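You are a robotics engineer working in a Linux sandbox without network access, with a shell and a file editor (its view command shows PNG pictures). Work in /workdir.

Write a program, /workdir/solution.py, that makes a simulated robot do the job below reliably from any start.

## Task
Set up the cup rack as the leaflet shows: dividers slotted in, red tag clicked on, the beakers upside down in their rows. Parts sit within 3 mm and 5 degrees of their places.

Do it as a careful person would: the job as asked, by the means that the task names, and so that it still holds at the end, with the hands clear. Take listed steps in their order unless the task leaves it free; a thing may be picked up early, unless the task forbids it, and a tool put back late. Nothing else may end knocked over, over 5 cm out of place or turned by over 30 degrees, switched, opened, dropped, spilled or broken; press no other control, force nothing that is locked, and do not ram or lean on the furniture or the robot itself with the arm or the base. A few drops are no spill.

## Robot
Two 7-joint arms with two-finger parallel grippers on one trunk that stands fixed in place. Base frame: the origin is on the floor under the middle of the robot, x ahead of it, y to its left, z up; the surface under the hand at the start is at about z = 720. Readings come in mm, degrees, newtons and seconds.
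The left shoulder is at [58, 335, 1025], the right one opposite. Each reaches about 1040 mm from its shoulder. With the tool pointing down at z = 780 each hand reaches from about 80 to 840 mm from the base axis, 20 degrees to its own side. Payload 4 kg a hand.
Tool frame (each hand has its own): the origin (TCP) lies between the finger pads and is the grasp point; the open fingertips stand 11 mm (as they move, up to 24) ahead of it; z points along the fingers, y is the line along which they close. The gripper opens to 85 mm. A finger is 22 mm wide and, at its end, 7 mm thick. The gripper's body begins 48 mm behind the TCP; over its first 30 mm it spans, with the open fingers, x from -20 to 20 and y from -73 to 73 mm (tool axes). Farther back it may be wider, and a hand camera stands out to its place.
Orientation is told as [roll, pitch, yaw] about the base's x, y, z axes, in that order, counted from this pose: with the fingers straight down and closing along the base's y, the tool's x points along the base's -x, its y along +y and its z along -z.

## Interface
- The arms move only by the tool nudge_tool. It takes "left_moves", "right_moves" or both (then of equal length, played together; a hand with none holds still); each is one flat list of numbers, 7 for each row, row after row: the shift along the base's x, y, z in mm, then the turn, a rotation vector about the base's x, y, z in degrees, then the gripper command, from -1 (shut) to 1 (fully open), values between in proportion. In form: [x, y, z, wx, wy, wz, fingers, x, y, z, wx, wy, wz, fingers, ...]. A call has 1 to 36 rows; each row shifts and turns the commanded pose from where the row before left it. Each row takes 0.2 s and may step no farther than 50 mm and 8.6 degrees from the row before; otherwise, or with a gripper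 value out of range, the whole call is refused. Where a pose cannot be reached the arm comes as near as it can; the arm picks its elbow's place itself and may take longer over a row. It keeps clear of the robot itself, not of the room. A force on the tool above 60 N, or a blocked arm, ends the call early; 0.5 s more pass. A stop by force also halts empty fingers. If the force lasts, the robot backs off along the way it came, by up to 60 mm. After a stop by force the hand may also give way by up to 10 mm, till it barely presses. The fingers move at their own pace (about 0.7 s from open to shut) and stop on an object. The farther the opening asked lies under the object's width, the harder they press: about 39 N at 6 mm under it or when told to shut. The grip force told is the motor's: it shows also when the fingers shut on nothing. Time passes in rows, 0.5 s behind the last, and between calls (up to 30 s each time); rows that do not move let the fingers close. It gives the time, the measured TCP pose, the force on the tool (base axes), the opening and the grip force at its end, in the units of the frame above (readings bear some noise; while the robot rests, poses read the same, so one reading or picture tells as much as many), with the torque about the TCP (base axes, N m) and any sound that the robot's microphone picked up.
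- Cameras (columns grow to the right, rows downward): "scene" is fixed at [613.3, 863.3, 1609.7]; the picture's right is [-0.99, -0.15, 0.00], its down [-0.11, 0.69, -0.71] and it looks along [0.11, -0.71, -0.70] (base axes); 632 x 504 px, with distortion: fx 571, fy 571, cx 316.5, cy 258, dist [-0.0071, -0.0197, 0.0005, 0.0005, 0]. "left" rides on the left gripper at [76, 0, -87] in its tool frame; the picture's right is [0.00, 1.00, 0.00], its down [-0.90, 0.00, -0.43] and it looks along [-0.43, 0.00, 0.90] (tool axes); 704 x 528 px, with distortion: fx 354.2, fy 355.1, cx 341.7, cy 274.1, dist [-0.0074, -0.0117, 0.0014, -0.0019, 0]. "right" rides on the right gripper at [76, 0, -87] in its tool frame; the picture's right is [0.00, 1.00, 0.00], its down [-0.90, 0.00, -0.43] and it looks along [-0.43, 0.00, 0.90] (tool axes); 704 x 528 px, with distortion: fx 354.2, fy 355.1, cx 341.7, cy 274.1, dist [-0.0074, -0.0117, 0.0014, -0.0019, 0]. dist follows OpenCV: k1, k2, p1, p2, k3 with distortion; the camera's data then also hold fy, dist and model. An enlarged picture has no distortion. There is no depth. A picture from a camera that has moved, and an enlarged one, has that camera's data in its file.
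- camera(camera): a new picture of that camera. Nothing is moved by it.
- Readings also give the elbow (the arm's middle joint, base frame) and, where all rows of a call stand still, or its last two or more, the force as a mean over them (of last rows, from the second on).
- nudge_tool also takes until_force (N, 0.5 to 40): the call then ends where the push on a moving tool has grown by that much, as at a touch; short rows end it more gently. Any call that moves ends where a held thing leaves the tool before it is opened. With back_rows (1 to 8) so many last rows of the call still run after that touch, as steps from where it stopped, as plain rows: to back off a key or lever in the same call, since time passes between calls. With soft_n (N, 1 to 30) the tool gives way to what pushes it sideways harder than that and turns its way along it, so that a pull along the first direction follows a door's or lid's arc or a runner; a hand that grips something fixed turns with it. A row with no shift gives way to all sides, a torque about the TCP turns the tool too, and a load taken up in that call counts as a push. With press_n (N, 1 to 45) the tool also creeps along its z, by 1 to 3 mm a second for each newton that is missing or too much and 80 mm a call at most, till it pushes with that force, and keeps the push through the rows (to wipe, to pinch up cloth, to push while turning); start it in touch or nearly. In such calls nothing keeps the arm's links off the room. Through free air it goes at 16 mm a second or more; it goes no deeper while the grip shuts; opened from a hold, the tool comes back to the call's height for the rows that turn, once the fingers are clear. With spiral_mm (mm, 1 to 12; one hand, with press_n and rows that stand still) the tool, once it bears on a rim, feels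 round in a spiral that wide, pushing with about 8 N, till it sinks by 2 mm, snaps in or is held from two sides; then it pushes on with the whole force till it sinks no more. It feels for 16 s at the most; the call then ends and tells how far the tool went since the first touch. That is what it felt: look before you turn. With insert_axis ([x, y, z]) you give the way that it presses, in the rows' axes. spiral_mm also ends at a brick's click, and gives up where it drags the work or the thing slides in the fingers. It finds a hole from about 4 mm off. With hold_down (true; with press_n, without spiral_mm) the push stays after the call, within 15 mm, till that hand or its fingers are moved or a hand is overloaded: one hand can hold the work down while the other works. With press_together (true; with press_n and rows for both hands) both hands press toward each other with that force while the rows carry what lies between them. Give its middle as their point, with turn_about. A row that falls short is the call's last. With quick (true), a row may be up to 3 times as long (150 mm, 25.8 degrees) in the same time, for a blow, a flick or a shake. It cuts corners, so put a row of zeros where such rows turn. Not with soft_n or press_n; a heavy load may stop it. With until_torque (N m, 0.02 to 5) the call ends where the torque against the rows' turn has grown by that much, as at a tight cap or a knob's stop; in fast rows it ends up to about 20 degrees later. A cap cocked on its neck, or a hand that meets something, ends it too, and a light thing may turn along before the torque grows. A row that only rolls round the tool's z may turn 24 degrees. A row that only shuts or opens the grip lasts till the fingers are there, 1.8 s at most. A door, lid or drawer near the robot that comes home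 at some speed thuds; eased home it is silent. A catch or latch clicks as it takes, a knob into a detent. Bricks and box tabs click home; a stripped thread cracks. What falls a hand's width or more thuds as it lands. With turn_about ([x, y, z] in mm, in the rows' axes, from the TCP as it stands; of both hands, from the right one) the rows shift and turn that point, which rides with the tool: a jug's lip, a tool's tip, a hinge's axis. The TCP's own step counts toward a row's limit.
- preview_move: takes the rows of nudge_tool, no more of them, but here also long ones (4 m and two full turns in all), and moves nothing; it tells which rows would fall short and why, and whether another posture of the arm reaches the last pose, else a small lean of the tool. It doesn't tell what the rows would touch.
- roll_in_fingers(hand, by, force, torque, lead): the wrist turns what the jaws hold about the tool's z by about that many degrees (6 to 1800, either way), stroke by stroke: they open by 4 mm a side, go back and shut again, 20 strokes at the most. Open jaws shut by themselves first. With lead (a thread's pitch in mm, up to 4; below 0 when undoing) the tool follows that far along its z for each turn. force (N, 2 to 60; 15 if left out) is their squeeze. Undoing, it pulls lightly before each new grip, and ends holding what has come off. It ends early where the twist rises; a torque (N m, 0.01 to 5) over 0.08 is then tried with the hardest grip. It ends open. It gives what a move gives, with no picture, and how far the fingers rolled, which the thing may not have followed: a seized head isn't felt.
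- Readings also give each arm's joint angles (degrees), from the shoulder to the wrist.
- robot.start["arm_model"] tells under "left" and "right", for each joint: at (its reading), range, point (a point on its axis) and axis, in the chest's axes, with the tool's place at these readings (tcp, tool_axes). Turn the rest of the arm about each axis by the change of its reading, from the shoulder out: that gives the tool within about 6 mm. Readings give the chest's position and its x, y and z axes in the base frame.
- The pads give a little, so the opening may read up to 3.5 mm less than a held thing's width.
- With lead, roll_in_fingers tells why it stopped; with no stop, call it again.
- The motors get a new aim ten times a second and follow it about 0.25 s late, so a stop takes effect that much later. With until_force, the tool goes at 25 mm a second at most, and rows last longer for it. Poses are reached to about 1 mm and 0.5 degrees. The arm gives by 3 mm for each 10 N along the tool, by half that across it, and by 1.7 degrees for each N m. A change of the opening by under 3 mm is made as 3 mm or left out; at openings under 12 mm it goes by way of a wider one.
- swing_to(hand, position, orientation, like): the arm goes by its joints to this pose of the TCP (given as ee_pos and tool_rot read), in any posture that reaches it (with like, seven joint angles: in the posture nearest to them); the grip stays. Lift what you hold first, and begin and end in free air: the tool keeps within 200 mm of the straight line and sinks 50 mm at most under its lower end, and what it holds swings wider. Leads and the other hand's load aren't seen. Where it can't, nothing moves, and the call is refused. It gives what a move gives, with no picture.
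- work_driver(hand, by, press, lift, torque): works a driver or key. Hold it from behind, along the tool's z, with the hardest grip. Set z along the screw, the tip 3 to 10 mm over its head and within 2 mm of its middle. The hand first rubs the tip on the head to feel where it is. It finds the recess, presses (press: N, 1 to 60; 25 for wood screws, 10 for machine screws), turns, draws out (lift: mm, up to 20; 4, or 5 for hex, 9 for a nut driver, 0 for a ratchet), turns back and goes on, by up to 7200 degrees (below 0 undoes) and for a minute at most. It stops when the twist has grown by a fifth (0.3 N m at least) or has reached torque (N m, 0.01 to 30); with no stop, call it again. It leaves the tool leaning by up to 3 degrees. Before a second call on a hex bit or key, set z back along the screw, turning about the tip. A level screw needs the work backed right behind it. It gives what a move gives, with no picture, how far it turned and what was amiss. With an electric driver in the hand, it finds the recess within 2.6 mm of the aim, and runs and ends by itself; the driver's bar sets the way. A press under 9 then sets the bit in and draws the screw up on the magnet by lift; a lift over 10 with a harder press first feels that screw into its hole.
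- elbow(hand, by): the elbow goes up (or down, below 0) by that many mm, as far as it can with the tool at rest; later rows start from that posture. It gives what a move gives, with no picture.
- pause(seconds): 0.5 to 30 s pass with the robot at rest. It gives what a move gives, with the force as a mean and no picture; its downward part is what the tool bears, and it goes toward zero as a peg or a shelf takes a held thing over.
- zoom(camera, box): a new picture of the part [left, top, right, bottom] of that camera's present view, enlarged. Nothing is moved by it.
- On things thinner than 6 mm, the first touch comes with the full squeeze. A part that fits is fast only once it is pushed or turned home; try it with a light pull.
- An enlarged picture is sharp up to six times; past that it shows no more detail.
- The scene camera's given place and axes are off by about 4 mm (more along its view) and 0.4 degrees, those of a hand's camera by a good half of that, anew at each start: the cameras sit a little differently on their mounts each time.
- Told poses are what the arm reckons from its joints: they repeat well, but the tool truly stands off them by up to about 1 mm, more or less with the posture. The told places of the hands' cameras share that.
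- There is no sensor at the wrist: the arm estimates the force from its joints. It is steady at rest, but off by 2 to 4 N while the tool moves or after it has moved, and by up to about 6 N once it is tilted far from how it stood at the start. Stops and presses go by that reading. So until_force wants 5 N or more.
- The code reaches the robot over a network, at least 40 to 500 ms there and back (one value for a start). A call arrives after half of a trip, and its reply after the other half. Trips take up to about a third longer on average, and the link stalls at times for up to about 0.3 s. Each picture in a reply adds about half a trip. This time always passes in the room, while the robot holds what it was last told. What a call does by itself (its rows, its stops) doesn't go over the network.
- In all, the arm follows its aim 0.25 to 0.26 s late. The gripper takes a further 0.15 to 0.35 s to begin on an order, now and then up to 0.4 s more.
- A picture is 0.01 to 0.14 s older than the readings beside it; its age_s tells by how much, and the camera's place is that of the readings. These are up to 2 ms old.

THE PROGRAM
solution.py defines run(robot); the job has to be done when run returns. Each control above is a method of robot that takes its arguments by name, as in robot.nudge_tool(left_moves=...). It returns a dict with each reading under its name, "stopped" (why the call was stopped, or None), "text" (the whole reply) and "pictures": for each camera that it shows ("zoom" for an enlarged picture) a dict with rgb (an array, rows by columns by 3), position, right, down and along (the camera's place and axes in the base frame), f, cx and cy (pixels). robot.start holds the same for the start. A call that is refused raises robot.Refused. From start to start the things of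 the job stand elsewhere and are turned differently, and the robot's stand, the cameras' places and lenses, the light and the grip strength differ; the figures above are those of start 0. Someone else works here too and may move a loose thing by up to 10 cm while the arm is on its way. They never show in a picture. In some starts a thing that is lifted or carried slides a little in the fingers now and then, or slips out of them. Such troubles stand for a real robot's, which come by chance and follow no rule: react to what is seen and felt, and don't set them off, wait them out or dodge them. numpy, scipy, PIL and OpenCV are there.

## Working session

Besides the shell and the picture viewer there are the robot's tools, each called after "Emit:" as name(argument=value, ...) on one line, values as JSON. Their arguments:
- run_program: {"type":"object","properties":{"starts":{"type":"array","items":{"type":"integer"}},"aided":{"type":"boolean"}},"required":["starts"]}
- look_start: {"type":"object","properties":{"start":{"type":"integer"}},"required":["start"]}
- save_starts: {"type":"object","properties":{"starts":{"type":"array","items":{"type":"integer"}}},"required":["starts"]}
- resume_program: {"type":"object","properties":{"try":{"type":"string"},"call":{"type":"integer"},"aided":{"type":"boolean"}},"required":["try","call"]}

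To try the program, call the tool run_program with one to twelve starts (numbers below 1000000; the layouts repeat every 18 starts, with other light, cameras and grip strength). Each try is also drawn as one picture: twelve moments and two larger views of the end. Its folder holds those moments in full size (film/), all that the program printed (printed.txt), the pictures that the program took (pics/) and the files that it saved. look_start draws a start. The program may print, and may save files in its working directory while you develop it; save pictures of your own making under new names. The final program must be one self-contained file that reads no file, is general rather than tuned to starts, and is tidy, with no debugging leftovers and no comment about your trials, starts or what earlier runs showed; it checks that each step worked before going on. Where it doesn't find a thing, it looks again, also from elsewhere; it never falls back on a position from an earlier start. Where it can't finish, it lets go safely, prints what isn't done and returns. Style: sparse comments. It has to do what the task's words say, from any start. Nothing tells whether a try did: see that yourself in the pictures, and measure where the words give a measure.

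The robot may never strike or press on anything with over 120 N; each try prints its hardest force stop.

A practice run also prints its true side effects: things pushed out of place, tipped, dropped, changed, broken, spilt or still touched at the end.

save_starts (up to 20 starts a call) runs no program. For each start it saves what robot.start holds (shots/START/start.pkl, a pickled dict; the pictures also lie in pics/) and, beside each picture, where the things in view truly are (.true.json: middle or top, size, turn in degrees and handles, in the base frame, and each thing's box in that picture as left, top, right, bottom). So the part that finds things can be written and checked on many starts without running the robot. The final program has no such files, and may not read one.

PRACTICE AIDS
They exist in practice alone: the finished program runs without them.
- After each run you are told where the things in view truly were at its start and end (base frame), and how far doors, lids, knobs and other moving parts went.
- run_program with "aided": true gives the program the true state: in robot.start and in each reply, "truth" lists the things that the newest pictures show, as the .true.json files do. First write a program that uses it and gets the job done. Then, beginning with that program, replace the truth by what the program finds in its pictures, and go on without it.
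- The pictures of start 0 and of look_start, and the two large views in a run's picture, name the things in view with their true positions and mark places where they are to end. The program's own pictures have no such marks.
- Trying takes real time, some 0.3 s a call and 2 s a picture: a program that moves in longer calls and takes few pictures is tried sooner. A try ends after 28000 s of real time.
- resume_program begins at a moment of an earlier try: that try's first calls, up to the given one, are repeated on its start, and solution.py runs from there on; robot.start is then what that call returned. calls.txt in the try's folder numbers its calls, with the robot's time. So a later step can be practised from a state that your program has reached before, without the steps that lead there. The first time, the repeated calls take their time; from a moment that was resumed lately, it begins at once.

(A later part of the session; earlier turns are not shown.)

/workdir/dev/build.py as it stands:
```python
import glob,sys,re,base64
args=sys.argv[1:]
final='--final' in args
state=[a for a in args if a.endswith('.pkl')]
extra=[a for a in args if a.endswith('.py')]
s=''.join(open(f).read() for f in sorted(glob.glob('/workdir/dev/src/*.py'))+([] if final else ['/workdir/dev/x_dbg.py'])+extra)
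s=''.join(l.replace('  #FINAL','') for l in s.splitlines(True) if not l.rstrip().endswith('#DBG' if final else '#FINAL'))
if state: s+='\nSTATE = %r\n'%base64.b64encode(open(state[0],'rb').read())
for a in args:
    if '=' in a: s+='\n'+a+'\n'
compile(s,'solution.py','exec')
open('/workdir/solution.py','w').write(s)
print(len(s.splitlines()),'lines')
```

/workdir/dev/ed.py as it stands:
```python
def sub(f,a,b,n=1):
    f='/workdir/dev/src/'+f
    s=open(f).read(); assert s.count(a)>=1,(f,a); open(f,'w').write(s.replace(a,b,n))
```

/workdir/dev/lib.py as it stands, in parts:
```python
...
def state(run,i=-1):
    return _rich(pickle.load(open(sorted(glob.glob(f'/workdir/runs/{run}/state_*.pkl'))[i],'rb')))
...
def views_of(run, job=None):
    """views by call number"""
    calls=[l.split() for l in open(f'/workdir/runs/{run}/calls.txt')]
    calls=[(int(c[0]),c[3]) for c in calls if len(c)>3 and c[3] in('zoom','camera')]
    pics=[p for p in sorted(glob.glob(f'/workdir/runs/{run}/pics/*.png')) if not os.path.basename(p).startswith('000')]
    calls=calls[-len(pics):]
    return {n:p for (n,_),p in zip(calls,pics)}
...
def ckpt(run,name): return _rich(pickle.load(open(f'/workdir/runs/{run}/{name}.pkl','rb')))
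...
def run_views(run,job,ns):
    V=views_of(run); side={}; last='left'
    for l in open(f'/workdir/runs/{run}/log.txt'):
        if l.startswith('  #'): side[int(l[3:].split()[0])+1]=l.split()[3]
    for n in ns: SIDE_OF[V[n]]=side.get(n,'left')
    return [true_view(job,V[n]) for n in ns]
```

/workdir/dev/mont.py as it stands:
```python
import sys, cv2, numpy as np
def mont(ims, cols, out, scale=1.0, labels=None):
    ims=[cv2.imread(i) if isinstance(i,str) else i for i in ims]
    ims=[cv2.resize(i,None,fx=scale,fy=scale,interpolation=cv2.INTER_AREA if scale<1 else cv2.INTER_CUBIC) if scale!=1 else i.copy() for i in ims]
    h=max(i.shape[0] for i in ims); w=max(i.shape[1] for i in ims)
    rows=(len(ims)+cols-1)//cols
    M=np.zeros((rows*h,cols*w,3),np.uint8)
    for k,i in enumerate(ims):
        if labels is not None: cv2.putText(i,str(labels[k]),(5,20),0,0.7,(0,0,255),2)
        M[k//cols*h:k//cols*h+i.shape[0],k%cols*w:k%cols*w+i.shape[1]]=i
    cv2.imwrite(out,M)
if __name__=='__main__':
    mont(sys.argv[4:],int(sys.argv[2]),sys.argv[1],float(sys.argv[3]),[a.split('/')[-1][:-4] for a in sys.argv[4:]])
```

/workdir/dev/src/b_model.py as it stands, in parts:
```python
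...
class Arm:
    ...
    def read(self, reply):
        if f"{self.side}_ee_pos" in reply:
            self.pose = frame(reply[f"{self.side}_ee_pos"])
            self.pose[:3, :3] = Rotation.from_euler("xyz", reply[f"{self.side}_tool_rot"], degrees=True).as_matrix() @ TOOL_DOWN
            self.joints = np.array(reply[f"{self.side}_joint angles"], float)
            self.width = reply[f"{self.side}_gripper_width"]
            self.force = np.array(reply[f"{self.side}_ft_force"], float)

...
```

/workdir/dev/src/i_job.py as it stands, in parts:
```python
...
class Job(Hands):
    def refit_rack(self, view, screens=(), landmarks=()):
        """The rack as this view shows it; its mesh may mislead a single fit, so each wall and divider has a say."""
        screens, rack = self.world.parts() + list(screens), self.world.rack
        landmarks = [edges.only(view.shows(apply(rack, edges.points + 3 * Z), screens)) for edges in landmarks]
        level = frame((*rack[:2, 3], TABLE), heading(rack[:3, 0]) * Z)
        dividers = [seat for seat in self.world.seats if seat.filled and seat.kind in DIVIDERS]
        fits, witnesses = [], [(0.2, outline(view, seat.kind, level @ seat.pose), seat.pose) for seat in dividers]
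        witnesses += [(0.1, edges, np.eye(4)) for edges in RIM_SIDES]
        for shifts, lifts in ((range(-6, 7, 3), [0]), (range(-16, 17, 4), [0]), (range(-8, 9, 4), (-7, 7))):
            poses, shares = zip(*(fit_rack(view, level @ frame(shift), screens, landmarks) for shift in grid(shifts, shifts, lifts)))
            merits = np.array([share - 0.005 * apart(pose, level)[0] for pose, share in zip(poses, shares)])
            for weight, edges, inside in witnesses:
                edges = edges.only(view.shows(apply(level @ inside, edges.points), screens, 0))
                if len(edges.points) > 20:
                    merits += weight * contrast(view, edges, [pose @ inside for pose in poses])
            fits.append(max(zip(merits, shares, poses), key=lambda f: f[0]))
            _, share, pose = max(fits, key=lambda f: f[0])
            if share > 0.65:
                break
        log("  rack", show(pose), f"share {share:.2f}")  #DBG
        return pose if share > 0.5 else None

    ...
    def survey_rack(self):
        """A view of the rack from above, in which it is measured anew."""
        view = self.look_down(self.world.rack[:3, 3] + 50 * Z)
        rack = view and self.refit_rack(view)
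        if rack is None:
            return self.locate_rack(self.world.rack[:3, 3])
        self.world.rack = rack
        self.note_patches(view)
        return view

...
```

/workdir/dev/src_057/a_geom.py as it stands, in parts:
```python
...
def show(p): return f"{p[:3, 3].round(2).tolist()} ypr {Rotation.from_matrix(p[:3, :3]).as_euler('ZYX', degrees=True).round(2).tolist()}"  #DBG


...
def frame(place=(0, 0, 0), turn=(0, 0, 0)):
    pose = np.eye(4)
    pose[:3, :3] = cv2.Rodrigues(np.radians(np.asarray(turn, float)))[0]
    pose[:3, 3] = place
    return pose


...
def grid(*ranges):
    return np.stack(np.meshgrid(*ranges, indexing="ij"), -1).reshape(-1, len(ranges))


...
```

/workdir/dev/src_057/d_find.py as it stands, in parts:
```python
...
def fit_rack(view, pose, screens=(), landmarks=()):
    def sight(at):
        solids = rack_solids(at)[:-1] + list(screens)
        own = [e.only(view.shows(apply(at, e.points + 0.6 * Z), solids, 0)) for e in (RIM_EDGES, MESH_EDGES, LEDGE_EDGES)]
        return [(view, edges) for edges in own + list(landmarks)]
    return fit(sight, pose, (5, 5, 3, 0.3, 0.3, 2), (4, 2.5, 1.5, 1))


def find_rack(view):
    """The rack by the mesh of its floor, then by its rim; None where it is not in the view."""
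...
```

```bash
cd /workdir && sed -n 1,150p dev/src/d_find.py
```

```text
# ---------------------------------------------------------------- finding things

def rectangle(middle, half, z, sign=1):
    (x, y), (a, b) = middle, half
    return ([((x - a, y + k * b, z), (x + a, y + k * b, z), sign * k * Y) for k in (-1, 1)] +
            [((x + k * a, y - b, z), (x + k * a, y + b, z), sign * k * X) for k in (-1, 1)])


def mesh_lines():
    for i, j, k in itertools.product(range(-11, 12), range(-8, 9), (-1, 1)):
        x, y = MESH * [i, j]
        if (i + j) % 2:
            yield (x + 1.5 * k, y, RACK_FLOOR), (x + 1.5 * k, y + MESH[1], RACK_FLOOR), k * X
        else:
            yield (x, y + 1.5 * k, RACK_FLOOR), (x + MESH[0], y + 1.5 * k, RACK_FLOOR), k * Y


RIM_LINES = rectangle((0, 0), RACK_HALF, RACK_RIM) + rectangle((0, 0), RACK_HALF - RACK_WALL, RACK_RIM, -1)
RIM_EDGES = edge_lines(RIM_LINES, 4, "log", 1.0)
RIM_SIDES = [edge_lines(RIM_LINES[k::4], 4, "log", 1.0) for k in range(4)]
MESH_EDGES = edge_lines(mesh_lines(), 12, "log", 2.0, 0.3)
TRAY_EDGES = edge_lines(rectangle((0, 0), TRAY_HALF, TRAY_RIM - 1, -1), 6, "log", 3.0)
LEDGE_EDGES = edge_lines(rectangle(LEDGE, (18, 8.5), LEDGE_TOP) + rectangle(TONGUE, (9.5, 2), TONGUE_TOP), 2, "log", 1.0)
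# Expected errors along and about the base's axes of a thing that stands on a known level.
STANDING = (4, 4, 0.3, 0, 0, 2)


def camera_error(view, tool, width):
    """How far the hand's camera sits from its told place, in the tool's axes, by the grey sides of the pads."""
    sides, ends = [], []
    for k in (-1, 1):
        inner, outer = k * (width / 2 + 1.4), k * (width / 2 + 6.7)
        sides += [((11, inner, -22), (11, inner, 4), -k * Y), ((11, outer, -22), (11, outer, -2), k * Y)]
        ends += [((x, inner + 0.6 * k, -26.3), (x, outer - 2 * k, -26.3), -X) for x in (7, 11)]
    edges = [(view, edge_lines(lines, spacing, "log", 1.5)) for lines, spacing in ((sides, 1), (ends, 0.3))]
    fits = [fit(lambda _: edges, tool @ frame(shift), (4, 4, 4, 0, 0, 0), (2.5, 1.5, 1, 0.5))
            for shift in grid((-4, 0, 4), (-3, 0, 3), range(-6, 7, 3))]
    seen, share = max(fits, key=lambda f: f[1])
    log("  pads", share, -local(tool, seen[:3, 3]))  #DBG
    return -local(tool, seen[:3, 3]) if share > 0.65 else None


def contrast(view, edges, poses):
    """How well the edges stand out at each of the poses."""
    width = max(1.0, 1.5 / view.scale(poses[0][:3, 3]))
    inner, outer = (np.array([view.project(apply(p, edges.points + k * width * edges.out)) for p in poses]) for k in (-1, 1))
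    fall = view.read(edges.layer, inner) - view.read(edges.layer, outer)
    return np.tanh(fall / (8 * edges.contrast)).mean(1)


def fit_rack(view, pose, screens=(), landmarks=()):
    def sight(at):
        solids = rack_solids(at)[:-1] + list(screens)
        own = [e.only(view.shows(apply(at, e.points + 0.6 * Z), solids, 0)) for e in (RIM_EDGES, MESH_EDGES, LEDGE_EDGES)]
        return [(view, edges) for edges in own + list(landmarks)]
    return fit(sight, pose, (5, 5, 3, 0.3, 0.3, 2), (4, 2.5, 1.5, 1))


def find_rack(view):
    """The rack by the mesh of its floor, then by its rim; None where it is not in the view."""
    below = view.on_level([view.middle], TABLE + RACK_FLOOR)[0]
    image, _ = view.flat("log", frame(below), (300, 300), 1.5)
    spectrum = abs(np.fft.fft2((image - image.mean()) * np.outer(*map(np.hanning, image.shape)), (1024, 1024)))
    yaws = np.arange(0, 90, 0.25)

    def strength(angles):
        ring = np.array([np.cos(np.radians(angles)), np.sin(np.radians(angles))]) * 1024 * 1.5 / MESH.mean()
        return np.max([ndimage.map_coordinates(spectrum, ring * k % 1024, order=1) for k in np.arange(0.97, 1.03, 0.004)], 0)

    yaw = yaws[np.argmax(strength(yaws) * strength(yaws + 90))]
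    image, points = view.flat("log", frame(below, yaw * Z), (360, 360), 1.5)
    wave = np.exp(2j * np.pi * np.arange(len(image)) * 1.5 / MESH.mean())
    image = image - ndimage.gaussian_filter(image, 4)
    mesh = np.minimum(*[abs(ndimage.gaussian_filter(image * w, 5)) for w in (wave[:, None], wave[None])])
    tries = []
    for quarter, size in enumerate((RACK_HALF, RACK_HALF[::-1])):
        cover = ndimage.uniform_filter(np.sqrt(mesh), ((size - RACK_WALL) * 2 / 1.5).astype(int), mode="constant")
        middle = points[np.unravel_index(cover.argmax(), cover.shape)] - RACK_FLOOR * Z
        guess = frame(middle, (yaw + 90 * quarter) * Z)
        if guess[:2, 1] @ middle[:2] < 0:
            guess = guess @ frame(turn=180 * Z)
        poses = [guess @ frame(d) for d in grid(np.arange(-30, 31, 2), np.arange(-30, 31, 2), [0])]
        rim = RIM_EDGES.only(view.shows(apply(guess, RIM_EDGES.points)))
        if len(rim.points) > 200:
            tries.append(fit_rack(view, poses[np.argmax(contrast(view, rim, poses))]))
    pose, share = max(tries, key=lambda t: t[1], default=(None, 0))
    return pose if share > 0.6 else None


def fit_tray(view, pose, screens):
    def sight(at):
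        return [(view, TRAY_EDGES.only(view.shows(apply(at, TRAY_EDGES.points), screens)))]
    return fit(sight, pose, STANDING, (8, 5, 3, 2))


def outline(view, kind, pose):
    """The edges that bound a part in this view."""
    points = corners(kind)
    hull = points[ConvexHull(view.project(apply(pose, points))).vertices]
    eye, lines = local(pose, view.eye), []
    for a, b in zip(hull, np.roll(hull, -1, 0)):
        out = unit(np.cross(b - a, a - eye))
        if np.linalg.norm(b - a) > 2.5:
            lines.append((a + 0.6 * unit(b - a), b - 0.6 * unit(b - a), out * np.sign(out @ a)))
    if kind in DIVIDERS:
        return edge_lines(lines, 0.7, OUTLINE[kind], 3.0)
    return edge_lines(lines, 1.0 if kind == "tag" else 2.5, OUTLINE[kind], 1.2 if kind == "white" else 2.5)


def ring_edges(colour):
    out = ring(48)
    return Edges(np.r_[out * RING[0], out * RING[1]] + 37 * Z, np.tile(np.cross(Z, out), (2, 1)), np.r_[-out, out], f"{colour} ring", 1.2)


def foot_edges(view, colour, pose):
    """The ring of a beaker's foot or, where that is lost in the glare, its brink."""
    out = ring(48)
    if colour == "white" and np.median(view.read("b", view.project(apply(pose, out * np.mean(RING) + 37 * Z)))) > 240:
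        return Edges(out * BRINK + 37 * Z, np.cross(Z, out), out, "light", 2.0)
    return ring_edges(colour)


def sight_of(views, part, screens):
    """The part's edges in each view: its outline, or the foot if it is a beaker; both for a stray beaker."""
    def sight(pose):
        for view in views:
            from_above = part.kind in ROWS and unit(local(pose, view.eye) - 37 * Z)[2] > 0.25
            foot = [foot_edges(view, part.kind, pose)] if from_above else []
            for edges in foot + ([outline(view, part.kind, pose)] if part.stray or not foot else []):
                yield view, edges.only(view.shows(apply(pose, edges.points), screens))
    return lambda pose: list(sight(pose))


def fit_part(views, part, freedom, reaches, screens=(), level=False, slack=0.0):
    return fit(sight_of(views, part, screens), part.pose, freedom, reaches, level, slack)


def fit_lean(views, beaker, axis):
    """A beaker's pose if it may have swung about the axis, with its foot staying in place."""
    sight, foot = sight_of(views, replace(beaker, stray=True), ()), apply(beaker.pose, 37 * Z)
    fits = [fit(sight, pivoted(beaker.pose, foot, angle * axis), (3, 3, 3, 4, 4, 0), (6, 4, 2, 1.5)) for angle in range(-32, 33, 8)]
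    log("  lean", [f"{apart(f[0], beaker.pose)[1]:.0f}:{f[1]:.2f}" for f in fits])  #DBG
    return max(fits, key=lambda f: f[1] - 0.004 * apart(f[0], beaker.pose)[1])


def coloured(view, part, screens=()):
    """Whether the view has the part's colour wherever it would show the part's upper half."""
    points = apply(part.pose, 0.8 * surface(part.kind, 200)[0])
    points = points[view.shows(points, screens) & (points[:, 2] > part.place[2])]
```

```bash
cd /workdir && cat > /tmp/t1.py <<'EOF'
exec(open('/workdir/dev/lib.py').read())
run='060_start439'
print(sorted(os.listdir(f'/workdir/runs/{run}')))
job=ckpt(run,'trouble_184')
for n,v in zip((189,238),run_views(run,job,[189,238])):
    t=time.time()
    print(n,'was',show(job.world.rack))
    p=job.refit_rack(v); print('  refit',p is not None and show(p),time.time()-t)
    t=time.time()
    p=find_rack(v); print('  find',p is not None and show(p),time.time()-t)
    if p is not None:
        keep=job.world.rack; job.world.rack=p; q=job.refit_rack(v); job.world.rack=keep
EOF
python3 /tmp/t1.py; grep -h "  rack" runs/060_start43[0-3]/log.txt | awk '{print $NF}' | sort | uniq -c | tr '\n' ' '; grep -n -i "rack" runs/060_start439/*.txt | grep -v "log.txt" | head -20
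```

```text
['calls.txt', 'film', 'film.png', 'fit_003.jpg', 'fit_006.jpg', 'fit_008.jpg', 'fit_010.jpg', 'fit_018.jpg', 'fit_019.jpg', 'fit_028.jpg', 'fit_029.jpg', 'fit_032.jpg', 'fit_040.jpg', 'fit_041.jpg', 'fit_050.jpg', 'fit_051.jpg', 'fit_053.jpg', 'fit_061.jpg', 'fit_062.jpg', 'fit_070.jpg', 'fit_071.jpg', 'fit_073.jpg', 'fit_081.jpg', 'fit_082.jpg', 'fit_091.jpg', 'fit_092.jpg', 'fit_095.jpg', 'fit_103.jpg', 'fit_104.jpg', 'fit_113.jpg', 'fit_114.jpg', 'fit_116.jpg', 'fit_118.jpg', 'fit_121.jpg', 'fit_134.jpg', 'fit_136.jpg', 'fit_139.jpg', 'fit_147.jpg', 'fit_148.jpg', 'fit_164.jpg', 'fit_165.jpg', 'fit_189.jpg', 'fit_191.jpg', 'fit_193.jpg', 'fit_195.jpg', 'fit_197.jpg', 'fit_205.jpg', 'fit_207.jpg', 'fit_209.jpg', 'fit_211.jpg', 'fit_214.jpg', 'fit_227.jpg', 'fit_229.jpg', 'fit_232.jpg', 'fit_238.jpg', 'fit_240.jpg', 'fit_242.jpg', 'fit_245.jpg', 'fit_258.jpg', 'fit_260.jpg', 'fit_262.jpg', 'fit_265.jpg', 'fit_285.jpg', 'fit_287.jpg', 'fit_290.jpg', 'fit_293.jpg', 'fit_313.jpg', 'fit_315.jpg', 'fit_317.jpg', 'fit_320.jpg', 'fit_339.jpg', 'fit_341.jpg', 'fit_343.jpg', 'fit_346.jpg', 'fit_366.jpg', 'fit_368.jpg', 'fit_370.jpg', 'fit_373.jpg', 'fit_393.jpg', 'fit_395.jpg', 'fit_397.jpg', 'fit_400.jpg', 'fit_413.jpg', 'fit_415.jpg', 'fit_418.jpg', 'fit_437.jpg', 'fit_439.jpg', 'fit_441.jpg', 'fit_444.jpg', 'fit_464.jpg', 'fit_466.jpg', 'fit_468.jpg', 'fit_471.jpg', 'fit_484.jpg', 'fit_486.jpg', 'fit_489.jpg', 'fit_492.jpg', 'fit_512.jpg', 'fit_514.jpg', 'fit_516.jpg', 'fit_519.jpg', 'fit_540.jpg', 'fit_542.jpg', 'fit_544.jpg', 'fit_547.jpg', 'fit_567.jpg', 'fit_569.jpg', 'fit_571.jpg', 'fit_574.jpg', 'log.txt', 'pics', 'printed.txt', 'solution.py', 'state_008.pkl', 'state_029.pkl', 'state_051.pkl', 'state_071.pkl', 'state_092.pkl', 'state_114.pkl', 'trouble_182.pkl',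 'trouble_184.pkl', 'trouble_234.pkl', 'trouble_275.pkl', 'trouble_302.pkl', 'trouble_329.pkl', 'trouble_355.pkl', 'trouble_382.pkl', 'trouble_427.pkl', 'trouble_454.pkl', 'trouble_501.pkl', 'trouble_529.pkl', 'trouble_557.pkl', 'trouble_584.pkl']
189 was [583.84, -443.34, 718.79] ypr [-135.42, -0.2, -0.23]
  rack [577.13, -426.52, 718.67] ypr [-134.64, -0.16, -0.16] share 0.62
  refit [577.13, -426.52, 718.67] ypr [-134.64, -0.16, -0.16] 9.213890314102173
  find [600.99, -402.29, 718.71] ypr [-134.63, -0.06, -0.26] 0.5270016193389893
  rack [600.99, -402.29, 718.7] ypr [-134.63, -0.06, -0.26] share 0.92
238 was [583.84, -443.34, 718.79] ypr [-135.42, -0.2, -0.23]
  rack [588.58, -441.84, 720.1] ypr [-134.91, -0.1, -0.65] share 0.40
  refit False 9.108312129974365
  find [588.11, -393.28, 718.64] ypr [-135.01, -0.06, -0.28] 0.5171637535095215
  rack [588.12, -393.28, 718.64] ypr [-135.01, -0.06, -0.28] share 0.94
      1 0.62       2 0.63       1 0.66       5 0.67       1 0.68       1 0.69       3 0.71       5 0.72       4 0.73       3 0.75       2 0.76       2 0.77       6 0.79       6 0.80       2 0.81       4 0.82       6 0.83       6 0.84       8 0.85       4 0.86       3 0.87      10 0.88      15 0.89      22 0.90      19 0.91      22 0.92      21 0.93      20 0.94      11 0.95       3 0.96       2 0.97       2 0.98       1 0.99 runs/060_start439/printed.txt:1:red tag: the rack is no longer where it was
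runs/060_start439/printed.txt:4:red tag: the rack is no longer where it was
runs/060_start439/printed.txt:5:red tag: the rack is no longer where it was
runs/060_start439/printed.txt:6:red tag: the rack is no longer where it was
runs/060_start439/printed.txt:7:red tag: the rack is no longer where it was
runs/060_start439/printed.txt:8:red tag: the rack is no longer where it was
runs/060_start439/printed.txt:9:red tag: the rack is no longer where it was
runs/060_start439/printed.txt:10:red tag: the rack is no longer where it was
runs/060_start439/printed.txt:11:red tag: the rack is no longer where it was
runs/060_start439/printed.txt:12:red tag: the rack is no longer where it was
runs/060_start439/printed.txt:13:red tag: the rack is no longer where it was
runs/060_start439/printed.txt:14:red tag: the rack is no longer where it was
```

```bash
cd /workdir && cat > /tmp/t2.py <<'EOF'
exec(open('/workdir/dev/lib.py').read())
import inspect
for s in range(430,442):
    run=f'060_start{s}'
    if s==439: continue
    job=state(run)
    V=views_of(run)
    last=int(sorted(glob.glob(f'/workdir/runs/{run}/state_*.pkl'))[-1][-7:-4])
    ns=[n for n in V if n>last][:1]
    for n,v in zip(ns,run_views(run,job,ns)):
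        print(run,n,'was',show(job.world.rack))
        p=job.refit_rack(v)
        p=find_rack(v); print('  find',p is not None and show(p))
EOF
python3 /tmp/t2.py; sed -n 1,282p dev/src/b_model.py | grep -n "def parts" -A12
```

```text
060_start430 356 was [727.75, -66.42, 719.9] ypr [-90.07, 0.01, -0.03]
  rack [727.01, -66.87, 719.67] ypr [-90.03, -0.24, -0.03] share 0.89
  find False
060_start431 448 was [724.66, -112.02, 719.9] ypr [-89.44, 0.08, -0.08]
  rack [724.63, -111.74, 719.68] ypr [-89.53, -0.06, 0.01] share 0.93
  find False
060_start432 392 was [723.78, 36.26, 719.34] ypr [-90.23, 0.19, -0.23]
  rack [726.3, 38.4, 719.74] ypr [-90.28, -0.01, 0.14] share 0.85
  find False
060_start433 454 was [704.51, 40.61, 719.21] ypr [-93.34, -0.31, -0.39]
  rack [704.85, 42.18, 721.35] ypr [-93.02, -0.18, -0.29] share 0.93
  find False
060_start434 373 was [724.35, -13.93, 720.06] ypr [-90.09, -0.11, -0.05]
  rack [731.69, -9.48, 711.54] ypr [-89.91, -0.12, -0.04] share 0.82
  find False
060_start435 424 was [722.75, -17.15, 719.9] ypr [-90.41, 0.04, -0.22]
  rack [722.0, -16.89, 719.08] ypr [-90.35, -0.05, -0.16] share 0.88
  find False
060_start436 410 was [724.18, 35.02, 719.55] ypr [-90.26, -0.12, -0.02]
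  rack [724.48, 36.43, 721.59] ypr [-90.26, -0.1, 0.08] share 0.89
  find False
060_start437 380 was [724.09, -17.83, 718.69] ypr [-90.3, -0.23, 0.01]
  rack [723.89, -15.3, 713.82] ypr [-90.2, -0.04, -0.12] share 0.93
  find False
060_start438 370 was [715.44, -4.55, 719.99] ypr [-86.78, -0.12, 0.15]
  rack [714.08, -3.92, 719.02] ypr [-86.77, 0.0, 0.11] share 0.88
  find False
060_start440 395 was [722.82, -14.97, 719.55] ypr [-89.84, 0.14, 0.02]
  rack [725.72, -13.13, 718.13] ypr [-90.09, -0.11, 0.03] share 0.86
  find False
060_start441 467 was [687.54, -115.19, 719.47] ypr [-89.77, -0.33, -0.06]
  rack [687.88, -115.66, 718.95] ypr [-89.83, -0.18, 0.14] share 0.94
  find False
```

```bash
cd /workdir && for s in 434 437; do tail -n 32 runs/060_start$s/log.txt | cut -c1-170 | grep -v "^  #" | head -20; done; grep -n "def parts" -B2 -A25 dev/src/*.py | head -80
```

```text
  rack [726.16, -16.77, 719.29] ypr [-89.87, -0.02, 0.0] share 0.90
seated brown beaker 1 [0.41, 0.2, 0.29] ypr [-0.0, 0.0, 0.0] share 0.94
seated brown beaker 2 [-0.68, 0.61, 0.25] ypr [-0.0, 0.0, 0.0] share 0.96
seated brown beaker 3 [1.06, 0.77, 0.26] ypr [-0.0, -0.0, 0.0] share 0.95
seated brown beaker 4 [0.57, 0.9, 0.23] ypr [-0.0, -0.0, 0.0] share 0.92
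seated green beaker 1 [-0.53, -0.62, 0.2] ypr [-0.0, 0.0, -0.0] share 0.89
seated green beaker 2 [0.2, 0.64, 0.12] ypr [-0.0, 0.0, 0.0] share 0.84
seated green beaker 3 [0.09, 0.18, 0.17] ypr [-0.0, -0.0, 0.0] share 0.99
seated green beaker 4 [-1.0, 0.9, 0.2] ypr [-0.0, -0.0, 0.0] share 0.94
seated white beaker 1 [0.58, 0.35, -0.03] ypr [0.0, -0.0, 0.0] share 1.00
seated white beaker 2 [0.01, 0.38, 0.02] ypr [-0.0, 0.0, -0.0] share 0.97
seated white beaker 3 [-0.47, -0.37, 0.01] ypr [-0.0, 0.0, -0.0] share 0.99
seated white beaker 4 [0.31, 0.11, -0.15] ypr [0.0, 0.0, 0.0] share 1.00
  rack [726.15, -16.6, 719.32] ypr [-89.87, 0.03, 0.0] share 0.92
audit brown beaker 1 true [68.3  0.9  0. ] mine [0.4 0.2]
audit brown beaker 2 true [-0.7  0.9  0. ] mine [-0.7  0.6]
audit brown beaker 3 true [0.3 0.7 0. ] mine [1.  0.8]
audit brown beaker 4 true [ -1.9 -67.4   0. ] mine [0.6 0.9]
audit green beaker 1 true [-0.9  0.   0. ] mine [-0.5 -0.6]
audit green beaker 2 true [0.1 0.9 0. ] mine [0.2 0.7]
seated brown beaker 2 [-0.26, -0.29, 0.21] ypr [-0.0, 0.0, -0.0] share 0.98
  rack [725.02, -13.54, 718.57] ypr [-90.2, -0.05, -0.15] share 0.91
seated brown beaker 1 [0.68, 0.09, 0.11] ypr [-0.0, 0.0, 0.0] share 0.82
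seated brown beaker 2 [-0.58, -0.19, 0.17] ypr [-0.0, 0.0, 0.0] share 0.95
seated brown beaker 3 [-1.11, -0.02, 0.13] ypr [-0.0, -0.0, 0.0] share 0.93
seated brown beaker 4 [0.39, 0.35, 0.2] ypr [-0.0, -0.0, 0.0] share 0.94
seated green beaker 1 [-0.11, 0.23, 0.07] ypr [-0.0, 0.0, -0.0] share 0.82
seated green beaker 2 [-0.52, 0.63, 0.05] ypr [-0.0, 0.0, 0.0] share 0.79
seated green beaker 3 [-0.48, -0.55, 0.1] ypr [-0.0, -0.0, 0.0] share 0.94
seated green beaker 4 [-0.11, 0.21, 0.03] ypr [-0.0, -0.0, -0.0] share 0.78
seated white beaker 1 [-0.35, 0.24, -0.13] ypr [0.0, -0.0, 0.0] share 1.00
seated white beaker 2 [1.05, 0.28, -0.04] ypr [0.0, 0.0, 0.0] share 1.00
seated white beaker 3 [0.45, -0.07, -0.14] ypr [0.0, 0.0, 0.0] share 0.98
seated white beaker 4 [0.33, -0.06, -0.33] ypr [0.0, 0.0, 0.0] share 1.00
  rack [724.87, -13.66, 718.47] ypr [-90.17, -0.09, -0.13] share 0.92
audit brown beaker 1 true [68.9 -0.7  0. ] mine [0.6 0.1]
audit brown beaker 2 true [-0.1 -0.7  0. ] mine [-0.6 -0.2]
audit brown beaker 3 true [-1.1 -0.5  0. ] mine [-1.2 -0. ]
audit brown beaker 4 true [  0.1 -69.2   0. ] mine [0.4 0.4]
audit green beaker 1 true [0.1 0.  0. ] mine [-0.2  0.3]
dev/src/e_plan.py-37-        return [replace(edges, points=edges.points + place, weight=0.5) for edges, place in rings]
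dev/src/e_plan.py-38-
dev/src/e_plan.py:39:    def parts(self, without=None):
dev/src/e_plan.py-40-        return [p.solid() for p in self.loose + self.seated() if p is not without]
dev/src/e_plan.py-41-
dev/src/e_plan.py-42-    def solids(self, without=None):
dev/src/e_plan.py-43-        solids = [block(np.eye(4), (-2000, 2000), (-2000, 2000), (0, TABLE))] + self.clips + self.parts(without)
dev/src/e_plan.py-44-        solids += [s for tray in self.trays.values() for s in tray_solids(tray)]
dev/src/e_plan.py-45-        return solids + ([] if self.rack is None else rack_solids(self.rack))
dev/src/e_plan.py-46-
dev/src/e_plan.py-47-    def floors(self):
dev/src/e_plan.py-48-        return [tray_solids(tray)[-1] for tray in self.trays.values()] + rack_solids(self.rack)[-1:]
dev/src/e_plan.py-49-
dev/src/e_plan.py-50-    def afield(self, place):
dev/src/e_plan.py-51-        """How far the place is from the rack and the trays."""
dev/src/e_plan.py-52-        return clearance(np.r_[place[:2], TABLE + 3], self.floors())
dev/src/e_plan.py-53-
dev/src/e_plan.py-54-    def settled(self, part):
dev/src/e_plan.py-55-        """A part as it was seen, put level and onto the ground where it nearly lies so."""
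dev/src/e_plan.py-56-        if part.kind == "tag" and part.pose[2, 1] < 0:
dev/src/e_plan.py-57-            part = replace(part, pose=part.pose @ frame(turn=180 * Z))
dev/src/e_plan.py-58-        axis = abs(part.pose[2, :3]).argmax()
dev/src/e_plan.py-59-        up = part.pose[:3, axis] * np.sign(part.pose[2, axis])
dev/src/e_plan.py-60-        ground = part.place[2] - depths(part.place, -Z[None], self.solids())[0]
dev/src/e_plan.py-61-        level = placed_at(frame(turn=np.degrees(np.cross(up, Z))) @ part.pose, part.place)
dev/src/e_plan.py-62-        drop = part.place[2] - part.half[axis] - ground
dev/src/e_plan.py-63-        if abs(part.outskirts(level) - part.outskirts()).max() < 2.7 and -9 < drop < 4:
dev/src/e_plan.py-64-            regular = axis == 1 if part.kind == "tag" else level[2, 2] > 0.9
```

```bash
cd /workdir && python3 - <<'EOF'
exec(open('dev/ed.py').read())
sub('i_job.py','''    def refit_rack(self, view, screens=(), landmarks=()):''','''    def refit_rack(self, view, screens=(), landmarks=(), guesses=()):''')
sub('i_job.py','''            poses, shares = zip(*(fit_rack(view, level @ frame(shift), screens, landmarks) for shift in grid(shifts, shifts, lifts)))
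''','''            starts = [*guesses, *(level @ frame(shift) for shift in grid(shifts, shifts, lifts))]
            poses, shares = zip(*(fit_rack(view, start, screens, landmarks) for start in starts))
''')
sub('i_job.py','''        rack = view and self.refit_rack(view)
''','''        found = view and find_rack(view)
        rack = view and self.refit_rack(view, guesses=[] if found is None else [found])
''')
EOF
cat > /tmp/t1.py <<'EOF'
exec(open('/workdir/dev/lib.py').read())
run='060_start439'
job=ckpt(run,'trouble_184')
for n,v in zip((189,238),run_views(run,job,[189,238])):
    t=time.time()
    p=find_rack(v)
    p=job.refit_rack(v,guesses=[p]); print('  refit',p is not None and show(p),time.time()-t)
EOF
python3 /tmp/t1.py; cat dev/src/f_body.py; cat dev/x_dbg.py
```

```text
  rack [600.98, -402.28, 718.71] ypr [-134.63, -0.06, -0.3] share 0.85
  refit [600.98, -402.28, 718.71] ypr [-134.63, -0.06, -0.3] 2.0292394161224365
  rack [588.1, -393.27, 718.64] ypr [-135.0, -0.07, -0.32] share 0.88
  refit [588.1, -393.27, 718.64] ypr [-135.0, -0.07, -0.32] 1.9708433151245117


# ---------------------------------------------------------------- moving and looking

FREE, LADEN, SLOW = (45, 8), (25, 6), (5, 2)
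JOINT_STEP = 8.0


class Trouble(Exception):
    """A step did not work; the weight tells how much of the patience for a seat that uses up."""
    weight = 1


class Absence(Trouble):
    """A part was not found."""
    weight = 5


class Collision(Trouble):
    """An arm met something hard."""
    weight = 5


class Refusal(Trouble):
    """The robot turned a call down."""


def heard(reply, *sounds):
    return any(sound in line for line in reply["text"].splitlines() if line.startswith("heard") for sound in sounds)


class Body:
    """The robot's arms and cameras."""

    def __init__(self, robot):
        self.robot = robot
        self.arms = [Arm(side, robot.start) for side in SIDES]
        self.world = World(self.arms)
        self.breakage = self.snapped = False

    def other(self, arm):
        return self.arms[arm is self.arms[0]]

    def call(self, name, **arguments):
        try:
            reply = getattr(self.robot, name)(**arguments)
        except self.robot.Refused as refusal:
            raise Refusal(f"{name} was refused: {refusal}") from None
        for arm in self.arms:
            arm.read(reply)
        self.breakage |= heard(reply, "crash")
        self.snapped = (self.snapped or heard(reply, "snap", "click")) and not heard(reply, "pop")
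        self.clock = reply.get("clock", 0); self.calls = getattr(self, 'calls', 0) + 1  #DBG
        return reply

    def move(self, arm, poses, pace=FREE, opening=None, **options):
        """Straight runs through the poses; gives the last reply."""
        arm.opening = arm.opening if opening is None else opening
        grip, rows = float(np.clip(2 * arm.opening / FULL_OPENING - 1, -1, 1)), []
        track = arm.joints[None, None]
        for before, pose in zip([arm.aim, *poses], poses):
            shift, turn = step_between(before, pose)
            count = max(np.linalg.norm(shift) / pace[0], np.linalg.norm(turn) / pace[1])
            # A joint that can't keep up would make the elbow swing out.
            track, _ = arm.trace(track[:, -1], np.array([[before, pose]]))
            steps = abs(np.diff(track[0], axis=0))
            count = int(np.ceil(np.clip(steps.max() * len(steps) / JOINT_STEP, count, 4 * count) - 1e-3))
            rows += [[*map(float, np.r_[shift, turn] / count), grip]] * count if count else []
        rows = rows or [[0.0] * 6 + [grip]]
        for i in range(0, len(rows), 36):
            reply = self.call("nudge_tool", **{f"{arm.side}_moves": sum(rows[i:i + 36], [])}, **options)
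            if reply["stopped"]:
                break
        shift, turn = apart(poses[-1], arm.pose)  #DBG
        log(f"  #{self.calls} {self.clock:.1f} move {arm.side} {len(rows)} rows to", poses[-1][:3, 3], "off", arm.pose[:3, 3] - poses[-1][:3, 3], f"{turn:.2f}", "w", arm.width, "F", arm.force, "q", arm.joints.round(), options or "", reply["stopped"] or "", sounds(reply))  #DBG
        cut_short = reply["stopped"] or "out of reach" in reply["text"] or "press_n" in options
        arm.aim = arm.pose if cut_short else poses[-1]
        return reply

    def reach(self, arm, poses, pace=FREE, opening=None, **options):
        """A move that has to arrive."""
        reply = self.move(arm, poses, pace, opening, **options)
        shift, turn = apart(arm.aim, arm.pose)
        if (shift > 3.5 or turn > 1.5) and np.linalg.norm(arm.force) < 8:
            # A press leaves the commanded pose beyond the measured one.
            arm.aim = arm.pose
            reply = self.move(arm, poses[-1:], SLOW, **options)
        if any(word in str(reply["stopped"]) for word in ("limit", "blocked")):
            raise Collision(f"the {arm.side} arm met something ({reply['stopped']})")
        shift, turn = apart(poses[-1], arm.pose)
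        if reply["stopped"] or shift > 6 or turn > 3:
            raise Trouble(f"the {arm.side} hand did not arrive ({reply['stopped'] or 'out of reach'})")

    def settle(self, arm, pose):
        """Takes out what the hand is off to the side of the pose; gives the shift that its aim needs for that."""
        miss = (pose[:3, 3] - arm.pose[:3, 3]) * [1, 1, 0]
        if 0.6 < np.linalg.norm(miss) < 3.5:
            self.move(arm, [frame(0.75 * miss) @ arm.aim], SLOW)
        return frame((arm.aim - pose)[:3, 3] * [1, 1, 0])

    def approach(self, ways, opening=None, swings=True):
        """Brings an arm to the start of the best way, after the other has made room; None if no way is open."""
        way = plan(self.world, ways, self.arms, swings=swings)
        if way and bead_gaps(self.other(way.arm).now, way.beads).min() < 25:
            other = self.other(way.arm)
            if not self.rest(other, way.beads):
                for arm in (other, way.arm, other):
                    self.rest(arm)
                way = plan(self.world, ways, self.arms, firm=True, swings=swings)
        try:
            return way and self.enter(way, opening)
        except Refusal:
            way = plan(self.world, ways, self.arms, firm=True, swings=False)
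            return way and self.enter(way, opening)

    def enter(self, way, opening=None):
        arm = way.arm
        pace = LADEN if arm.hanging else FREE
        if way.posture is None:
            self.reach(arm, [*way.lead, way.poses[0]], pace, opening)
            return way
        up, over = way.lead
        self.reach(arm, [up], pace, opening)
        turn = Rotation.from_matrix(over[:3, :3] @ TOOL_DOWN).as_euler("xyz", degrees=True)
        reply = self.call("swing_to", hand=arm.side, position=over[:3, 3].tolist(), orientation=turn.tolist(), like=way.posture.tolist())
        log("  swung", arm.side, way.posture.round(), arm.joints.round(), [l for l in reply["text"].splitlines() if not l.startswith(("left_", "right_", "chest"))])  #DBG
        arm.aim = arm.pose
        if apart(over, arm.pose)[0] > 10:
            raise Trouble(f"the {arm.side} arm did not swing through")
        self.reach(arm, [way.poses[0]], pace)
        return way

    def rest(self, arm, spare=None):
        """Draws the hand back, clear of the space `spare`; None if it can't."""
        way = plan(self.world, rests(arm, self.other(arm)), self.arms, firm=True, spare=spare)
        return way and self.enter(way)

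    def view(self, arm, points=None):
        """A picture from the arm's camera, enlarged to the points if there are any."""
        if points is None:
            picture = self.call("camera", camera=arm.side)["pictures"][arm.side]
            arm.calibrate(picture)
        else:
            pixels = arm.lens.project(local(arm.pose, points) - arm.camera_error)
            size = np.clip((np.ptp(pixels, axis=0) / arm.lens.size).max(), 1 / 6, 1) * arm.lens.size
            corner = np.clip((pixels.min(0) + pixels.max(0) - size) / 2, 0, arm.lens.size - size)
            picture = self.call("zoom", camera=arm.side, box=[int(v) for v in np.r_[corner, corner + size]])["pictures"]["zoom"]
        screens = jaw_solids(arm.pose, arm.width) + self.other(arm).solids()
        return keep(self, View(picture, arm.pose[:3, :3] @ arm.camera_error, screens))  #DBG
        return View(picture, arm.pose[:3, :3] @ arm.camera_error, screens)

    def look_down(self, place, distance=370.0):
        """A view of the place from above, by the hand that gets there best; None if neither does."""
        ways = [Way(arm, [eye_pose(place, heading(place - arm.shoulder) + turn, slant, distance, 11)],
                    slant / 4 + abs(turn) / 60 + np.linalg.norm(place - arm.shoulder) / 40)
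                for arm in self.arms for turn in (-30, 0, 30) for slant in (0, 10, 20, 30) if not arm.hanging]
        way = self.approach(ways, FULL_OPENING)
        surroundings = place + grid(range(-120, 121, 60), range(-120, 121, 60), [0])
        if way and hidden(apply(way.arm.pose, CAMERA), surroundings, self.other(way.arm).solids()).any():
            self.rest(self.other(way.arm))
        return way and self.view(way.arm)

import pickle as _pk, copy as _cp
def _plain(o):
    if isinstance(o, (list, tuple)): return type(o)(map(_plain, o))
    if isinstance(o, dict): return {k: _plain(v) for k, v in o.items()}
    if isinstance(o, ConvexHull): return {'__hull': o.points}
    if type(o).__name__ in ('Part', 'Seat', 'Solid', 'World', 'Arm', 'View', 'Job'):
        return {'__c': type(o).__name__, 'd': {k: _plain(v) for k, v in o.__dict__.items() if k not in ('robot', 'rgb', 'layers')}}
    return o
def _rich(o):
    if isinstance(o, (list, tuple)): return type(o)(map(_rich, o))
    if isinstance(o, dict):
        if '__hull' in o: return ConvexHull(o['__hull'])
        if '__c' in o:
            x = object.__new__(globals()[o['__c']]); x.__dict__.update(_rich(o['d'])); return x
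        return {k: _rich(v) for k, v in o.items()}
    return o
def checkpoint(job, name='state'):
    d = _plain(job); load = d['d']['load']
    d['d']['load'] = load and dict(arm=job.arms.index(load.arm), part=_plain(load.part), hold=load.hold.__dict__, origin=load.origin, path=load.path)
    d['d']['troubled'] = name != 'state'
    _pk.dump(d, open(f'{name}_{job.calls:03d}.pkl', 'wb')); log(f'CHECKPOINT {job.calls}')
_fit, _fits = fit, [0]
def fit(sight, pose, freedom, reaches, level=False, slack=0.0):
    out, share = _fit(sight, pose, freedom, reaches, level, slack)
    if _fits[0]: return out, share
    for view, edges in sight(out):
        if getattr(view, 'n', None) is None or not len(edges.points): continue
        if not hasattr(view, 'im'): view.im = np.ascontiguousarray(view.rgb[..., ::-1]).astype(np.uint8)
        for u, v in view.project(apply(out, edges.points)):
            cv2.circle(view.im, (int(u * 16), int(v * 16)), 9, (0, 255, 255) if edges.layer != 'log' else (0, 0, 255), -1, cv2.LINE_AA, 4)
        cv2.imwrite(f'fit_{view.n:03d}.jpg', view.im, [cv2.IMWRITE_JPEG_QUALITY, 92])
    return out, share
_afar = fit_from_afar
def fit_from_afar(fit_from, pose, spread, enough):
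    _fits[0] += 1
    out = _afar(fit_from, pose, spread, enough)
    _fits[0] -= 1
    fit_from(out[0])
    return out
def begin(robot):
    if globals().get('STATE'):
        import base64
        job = _rich(_pk.loads(base64.b64decode(STATE))); job.robot = robot
        for a in job.arms:
            a.read(robot.start); a.__dict__.setdefault('cargo', np.zeros((0, len(BEAD_RADII), 3))); a.__dict__.setdefault('drift', np.zeros(3)); a.__dict__.setdefault('calibrated', bool(a.camera_error.any()))
            if apart(a.aim, a.pose)[0] > 8: a.aim, a.opening = a.pose, a.width
        if job.load:
            l = job.load; job.load = Load(job.arms[l['arm']], l['part'], Hold(**l['hold']), l['origin'], l['path'])
        if getattr(job, 'troubled', False): globals()['RECOVER'] = True
        job.calls = 0; job.__dict__.setdefault('snapped', False); job.world.__dict__.setdefault('drawn', []); job.misses = 0; job.__dict__.setdefault('breakage', False); job.__dict__.setdefault('last', {k: v[-1] for k, v in job.hints.items() if v}); job.__dict__.setdefault('stands', [p.place for p in job.world.loose if not p.stray])
        return job
    return Job(robot)
_refit = Job.refit_rack
def refit_rack(self, view, screens=(), landmarks=()):
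    _fits[0] += 1
    pose = _refit(self, view, screens, landmarks)
    _fits[0] -= 1
    if pose is not None: fit_rack(view, pose, [p.solid() for p in self.world.loose + self.world.seated()] + list(screens))
    return pose
Job.refit_rack = refit_rack

def audit(job):
    """true errors, in aided runs"""
    w = job.world
    if "truth" not in job.robot.start or globals().get("UNTIL"): return
    view = job.look_down(w.rack[:3, 3] + 60 * Z)
    arm = min(job.arms, key=lambda a: np.linalg.norm(apply(a.pose, CAMERA) - view.eye))
    rack = job.refit_rack(view)
    truth = {}
    for x in (-70, 70):
        pts = apply(w.rack, grid((x - 50, x + 50), (-90, 90), [80]))
        px = view.project(pts)
        r = job.call("zoom", camera=arm.side, box=[int(v) for v in np.r_[np.maximum(px.min(0), 0), np.minimum(px.max(0), view.size - 1)]])
        t = r.get("truth") or []
        for k in (t.get("things", []) if isinstance(t, dict) else t): truth[tuple(k["centre"])] = k
    div = [np.array(c) for c, k in truth.items() if "divider" in k["name"]]
    if len(div) == 5:
        true = frame((*np.mean(div, 0)[:2], TABLE), heading(w.rack[:3, 0]) * Z)
        out = []
        for s in w.seats[6:]:
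            p, share = fit_part([view], Part(s.kind, rack @ s.pose), SEATED[s.kind], (6, 4, 2))
            mine = local(rack @ s.pose, p[:3, 3])[:2]
            c = min((local(true @ s.pose, c) for c, k in truth.items() if "beaker" in k["name"]), key=np.linalg.norm)
            out.append(f"{np.linalg.norm(c):.1f}")
            log("audit", s.name, "true", c, "mine", mine)
        log("TRUE", " ".join(out))
```

```bash
cd /workdir && sed -i 's/^def refit_rack(self, view, screens=(), landmarks=()):/def refit_rack(self, view, screens=(), landmarks=(), guesses=()):/; s/pose = _refit(self, view, screens, landmarks)/pose = _refit(self, view, screens, landmarks, guesses)/' dev/x_dbg.py && python3 dev/build.py runs/060_start439/state_114.pkl 'UNTIL="brown beaker 1"'
```

```text
2614 lines
```

Emit:
resume_program(try="060_start439", call=114, aided=true)

```text
start 439: the program ran to its end; ended at 418 s after 91 calls; force stops 0; side effects: none; picture: runs/061_start439/film.png
truly, at the start (base frame, mm): 
truly, at the end (base frame, mm): cup rack middle [578.0, -438.0, 747.0], turned -135.0 degrees; long divider middle [560.0, -419.0, 749.0], turned 45.0 degrees; long divider middle [609.0, -468.0, 749.0], turned 45.0 degrees; short divider middle [633.0, -396.0, 749.0], turned 135.0 degrees; short divider middle [585.0, -444.0, 749.0], turned 135.0 degrees; short divider middle [536.0, -493.0, 749.0], turned 135.0 degrees; espresso beaker middle [286.0, -589.0, 763.0], turned -43.0 degrees; espresso beaker middle [336.0, -535.0, 763.0], turned -43.0 degrees; espresso beaker middle [343.0, -743.0, 763.0], turned -43.0 degrees; espresso beaker middle [236.0, -644.0, 763.0], turned -43.0 degrees; espresso beaker middle [447.0, -738.0, 763.0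], turned -43.0 degrees; espresso beaker middle [497.0, -684.0, 763.0], turned -43.0 degrees; espresso beaker middle [393.0, -689.0, 763.0], turned -43.0 degrees; espresso beaker middle [444.0, -634.0, 763.0], turned -43.0 degrees; espresso beaker middle [340.0, -639.0, 763.0], turned -43.0 degrees; espresso beaker middle [705.0, -421.0, 765.0], turned -58.0 degrees
not done: brown beaker 2, brown beaker 3, brown beaker 4, green beaker 1, green beaker 2, green beaker 3, green beaker 4, white beaker 1, white beaker 2, white beaker 3, white beaker 4
```

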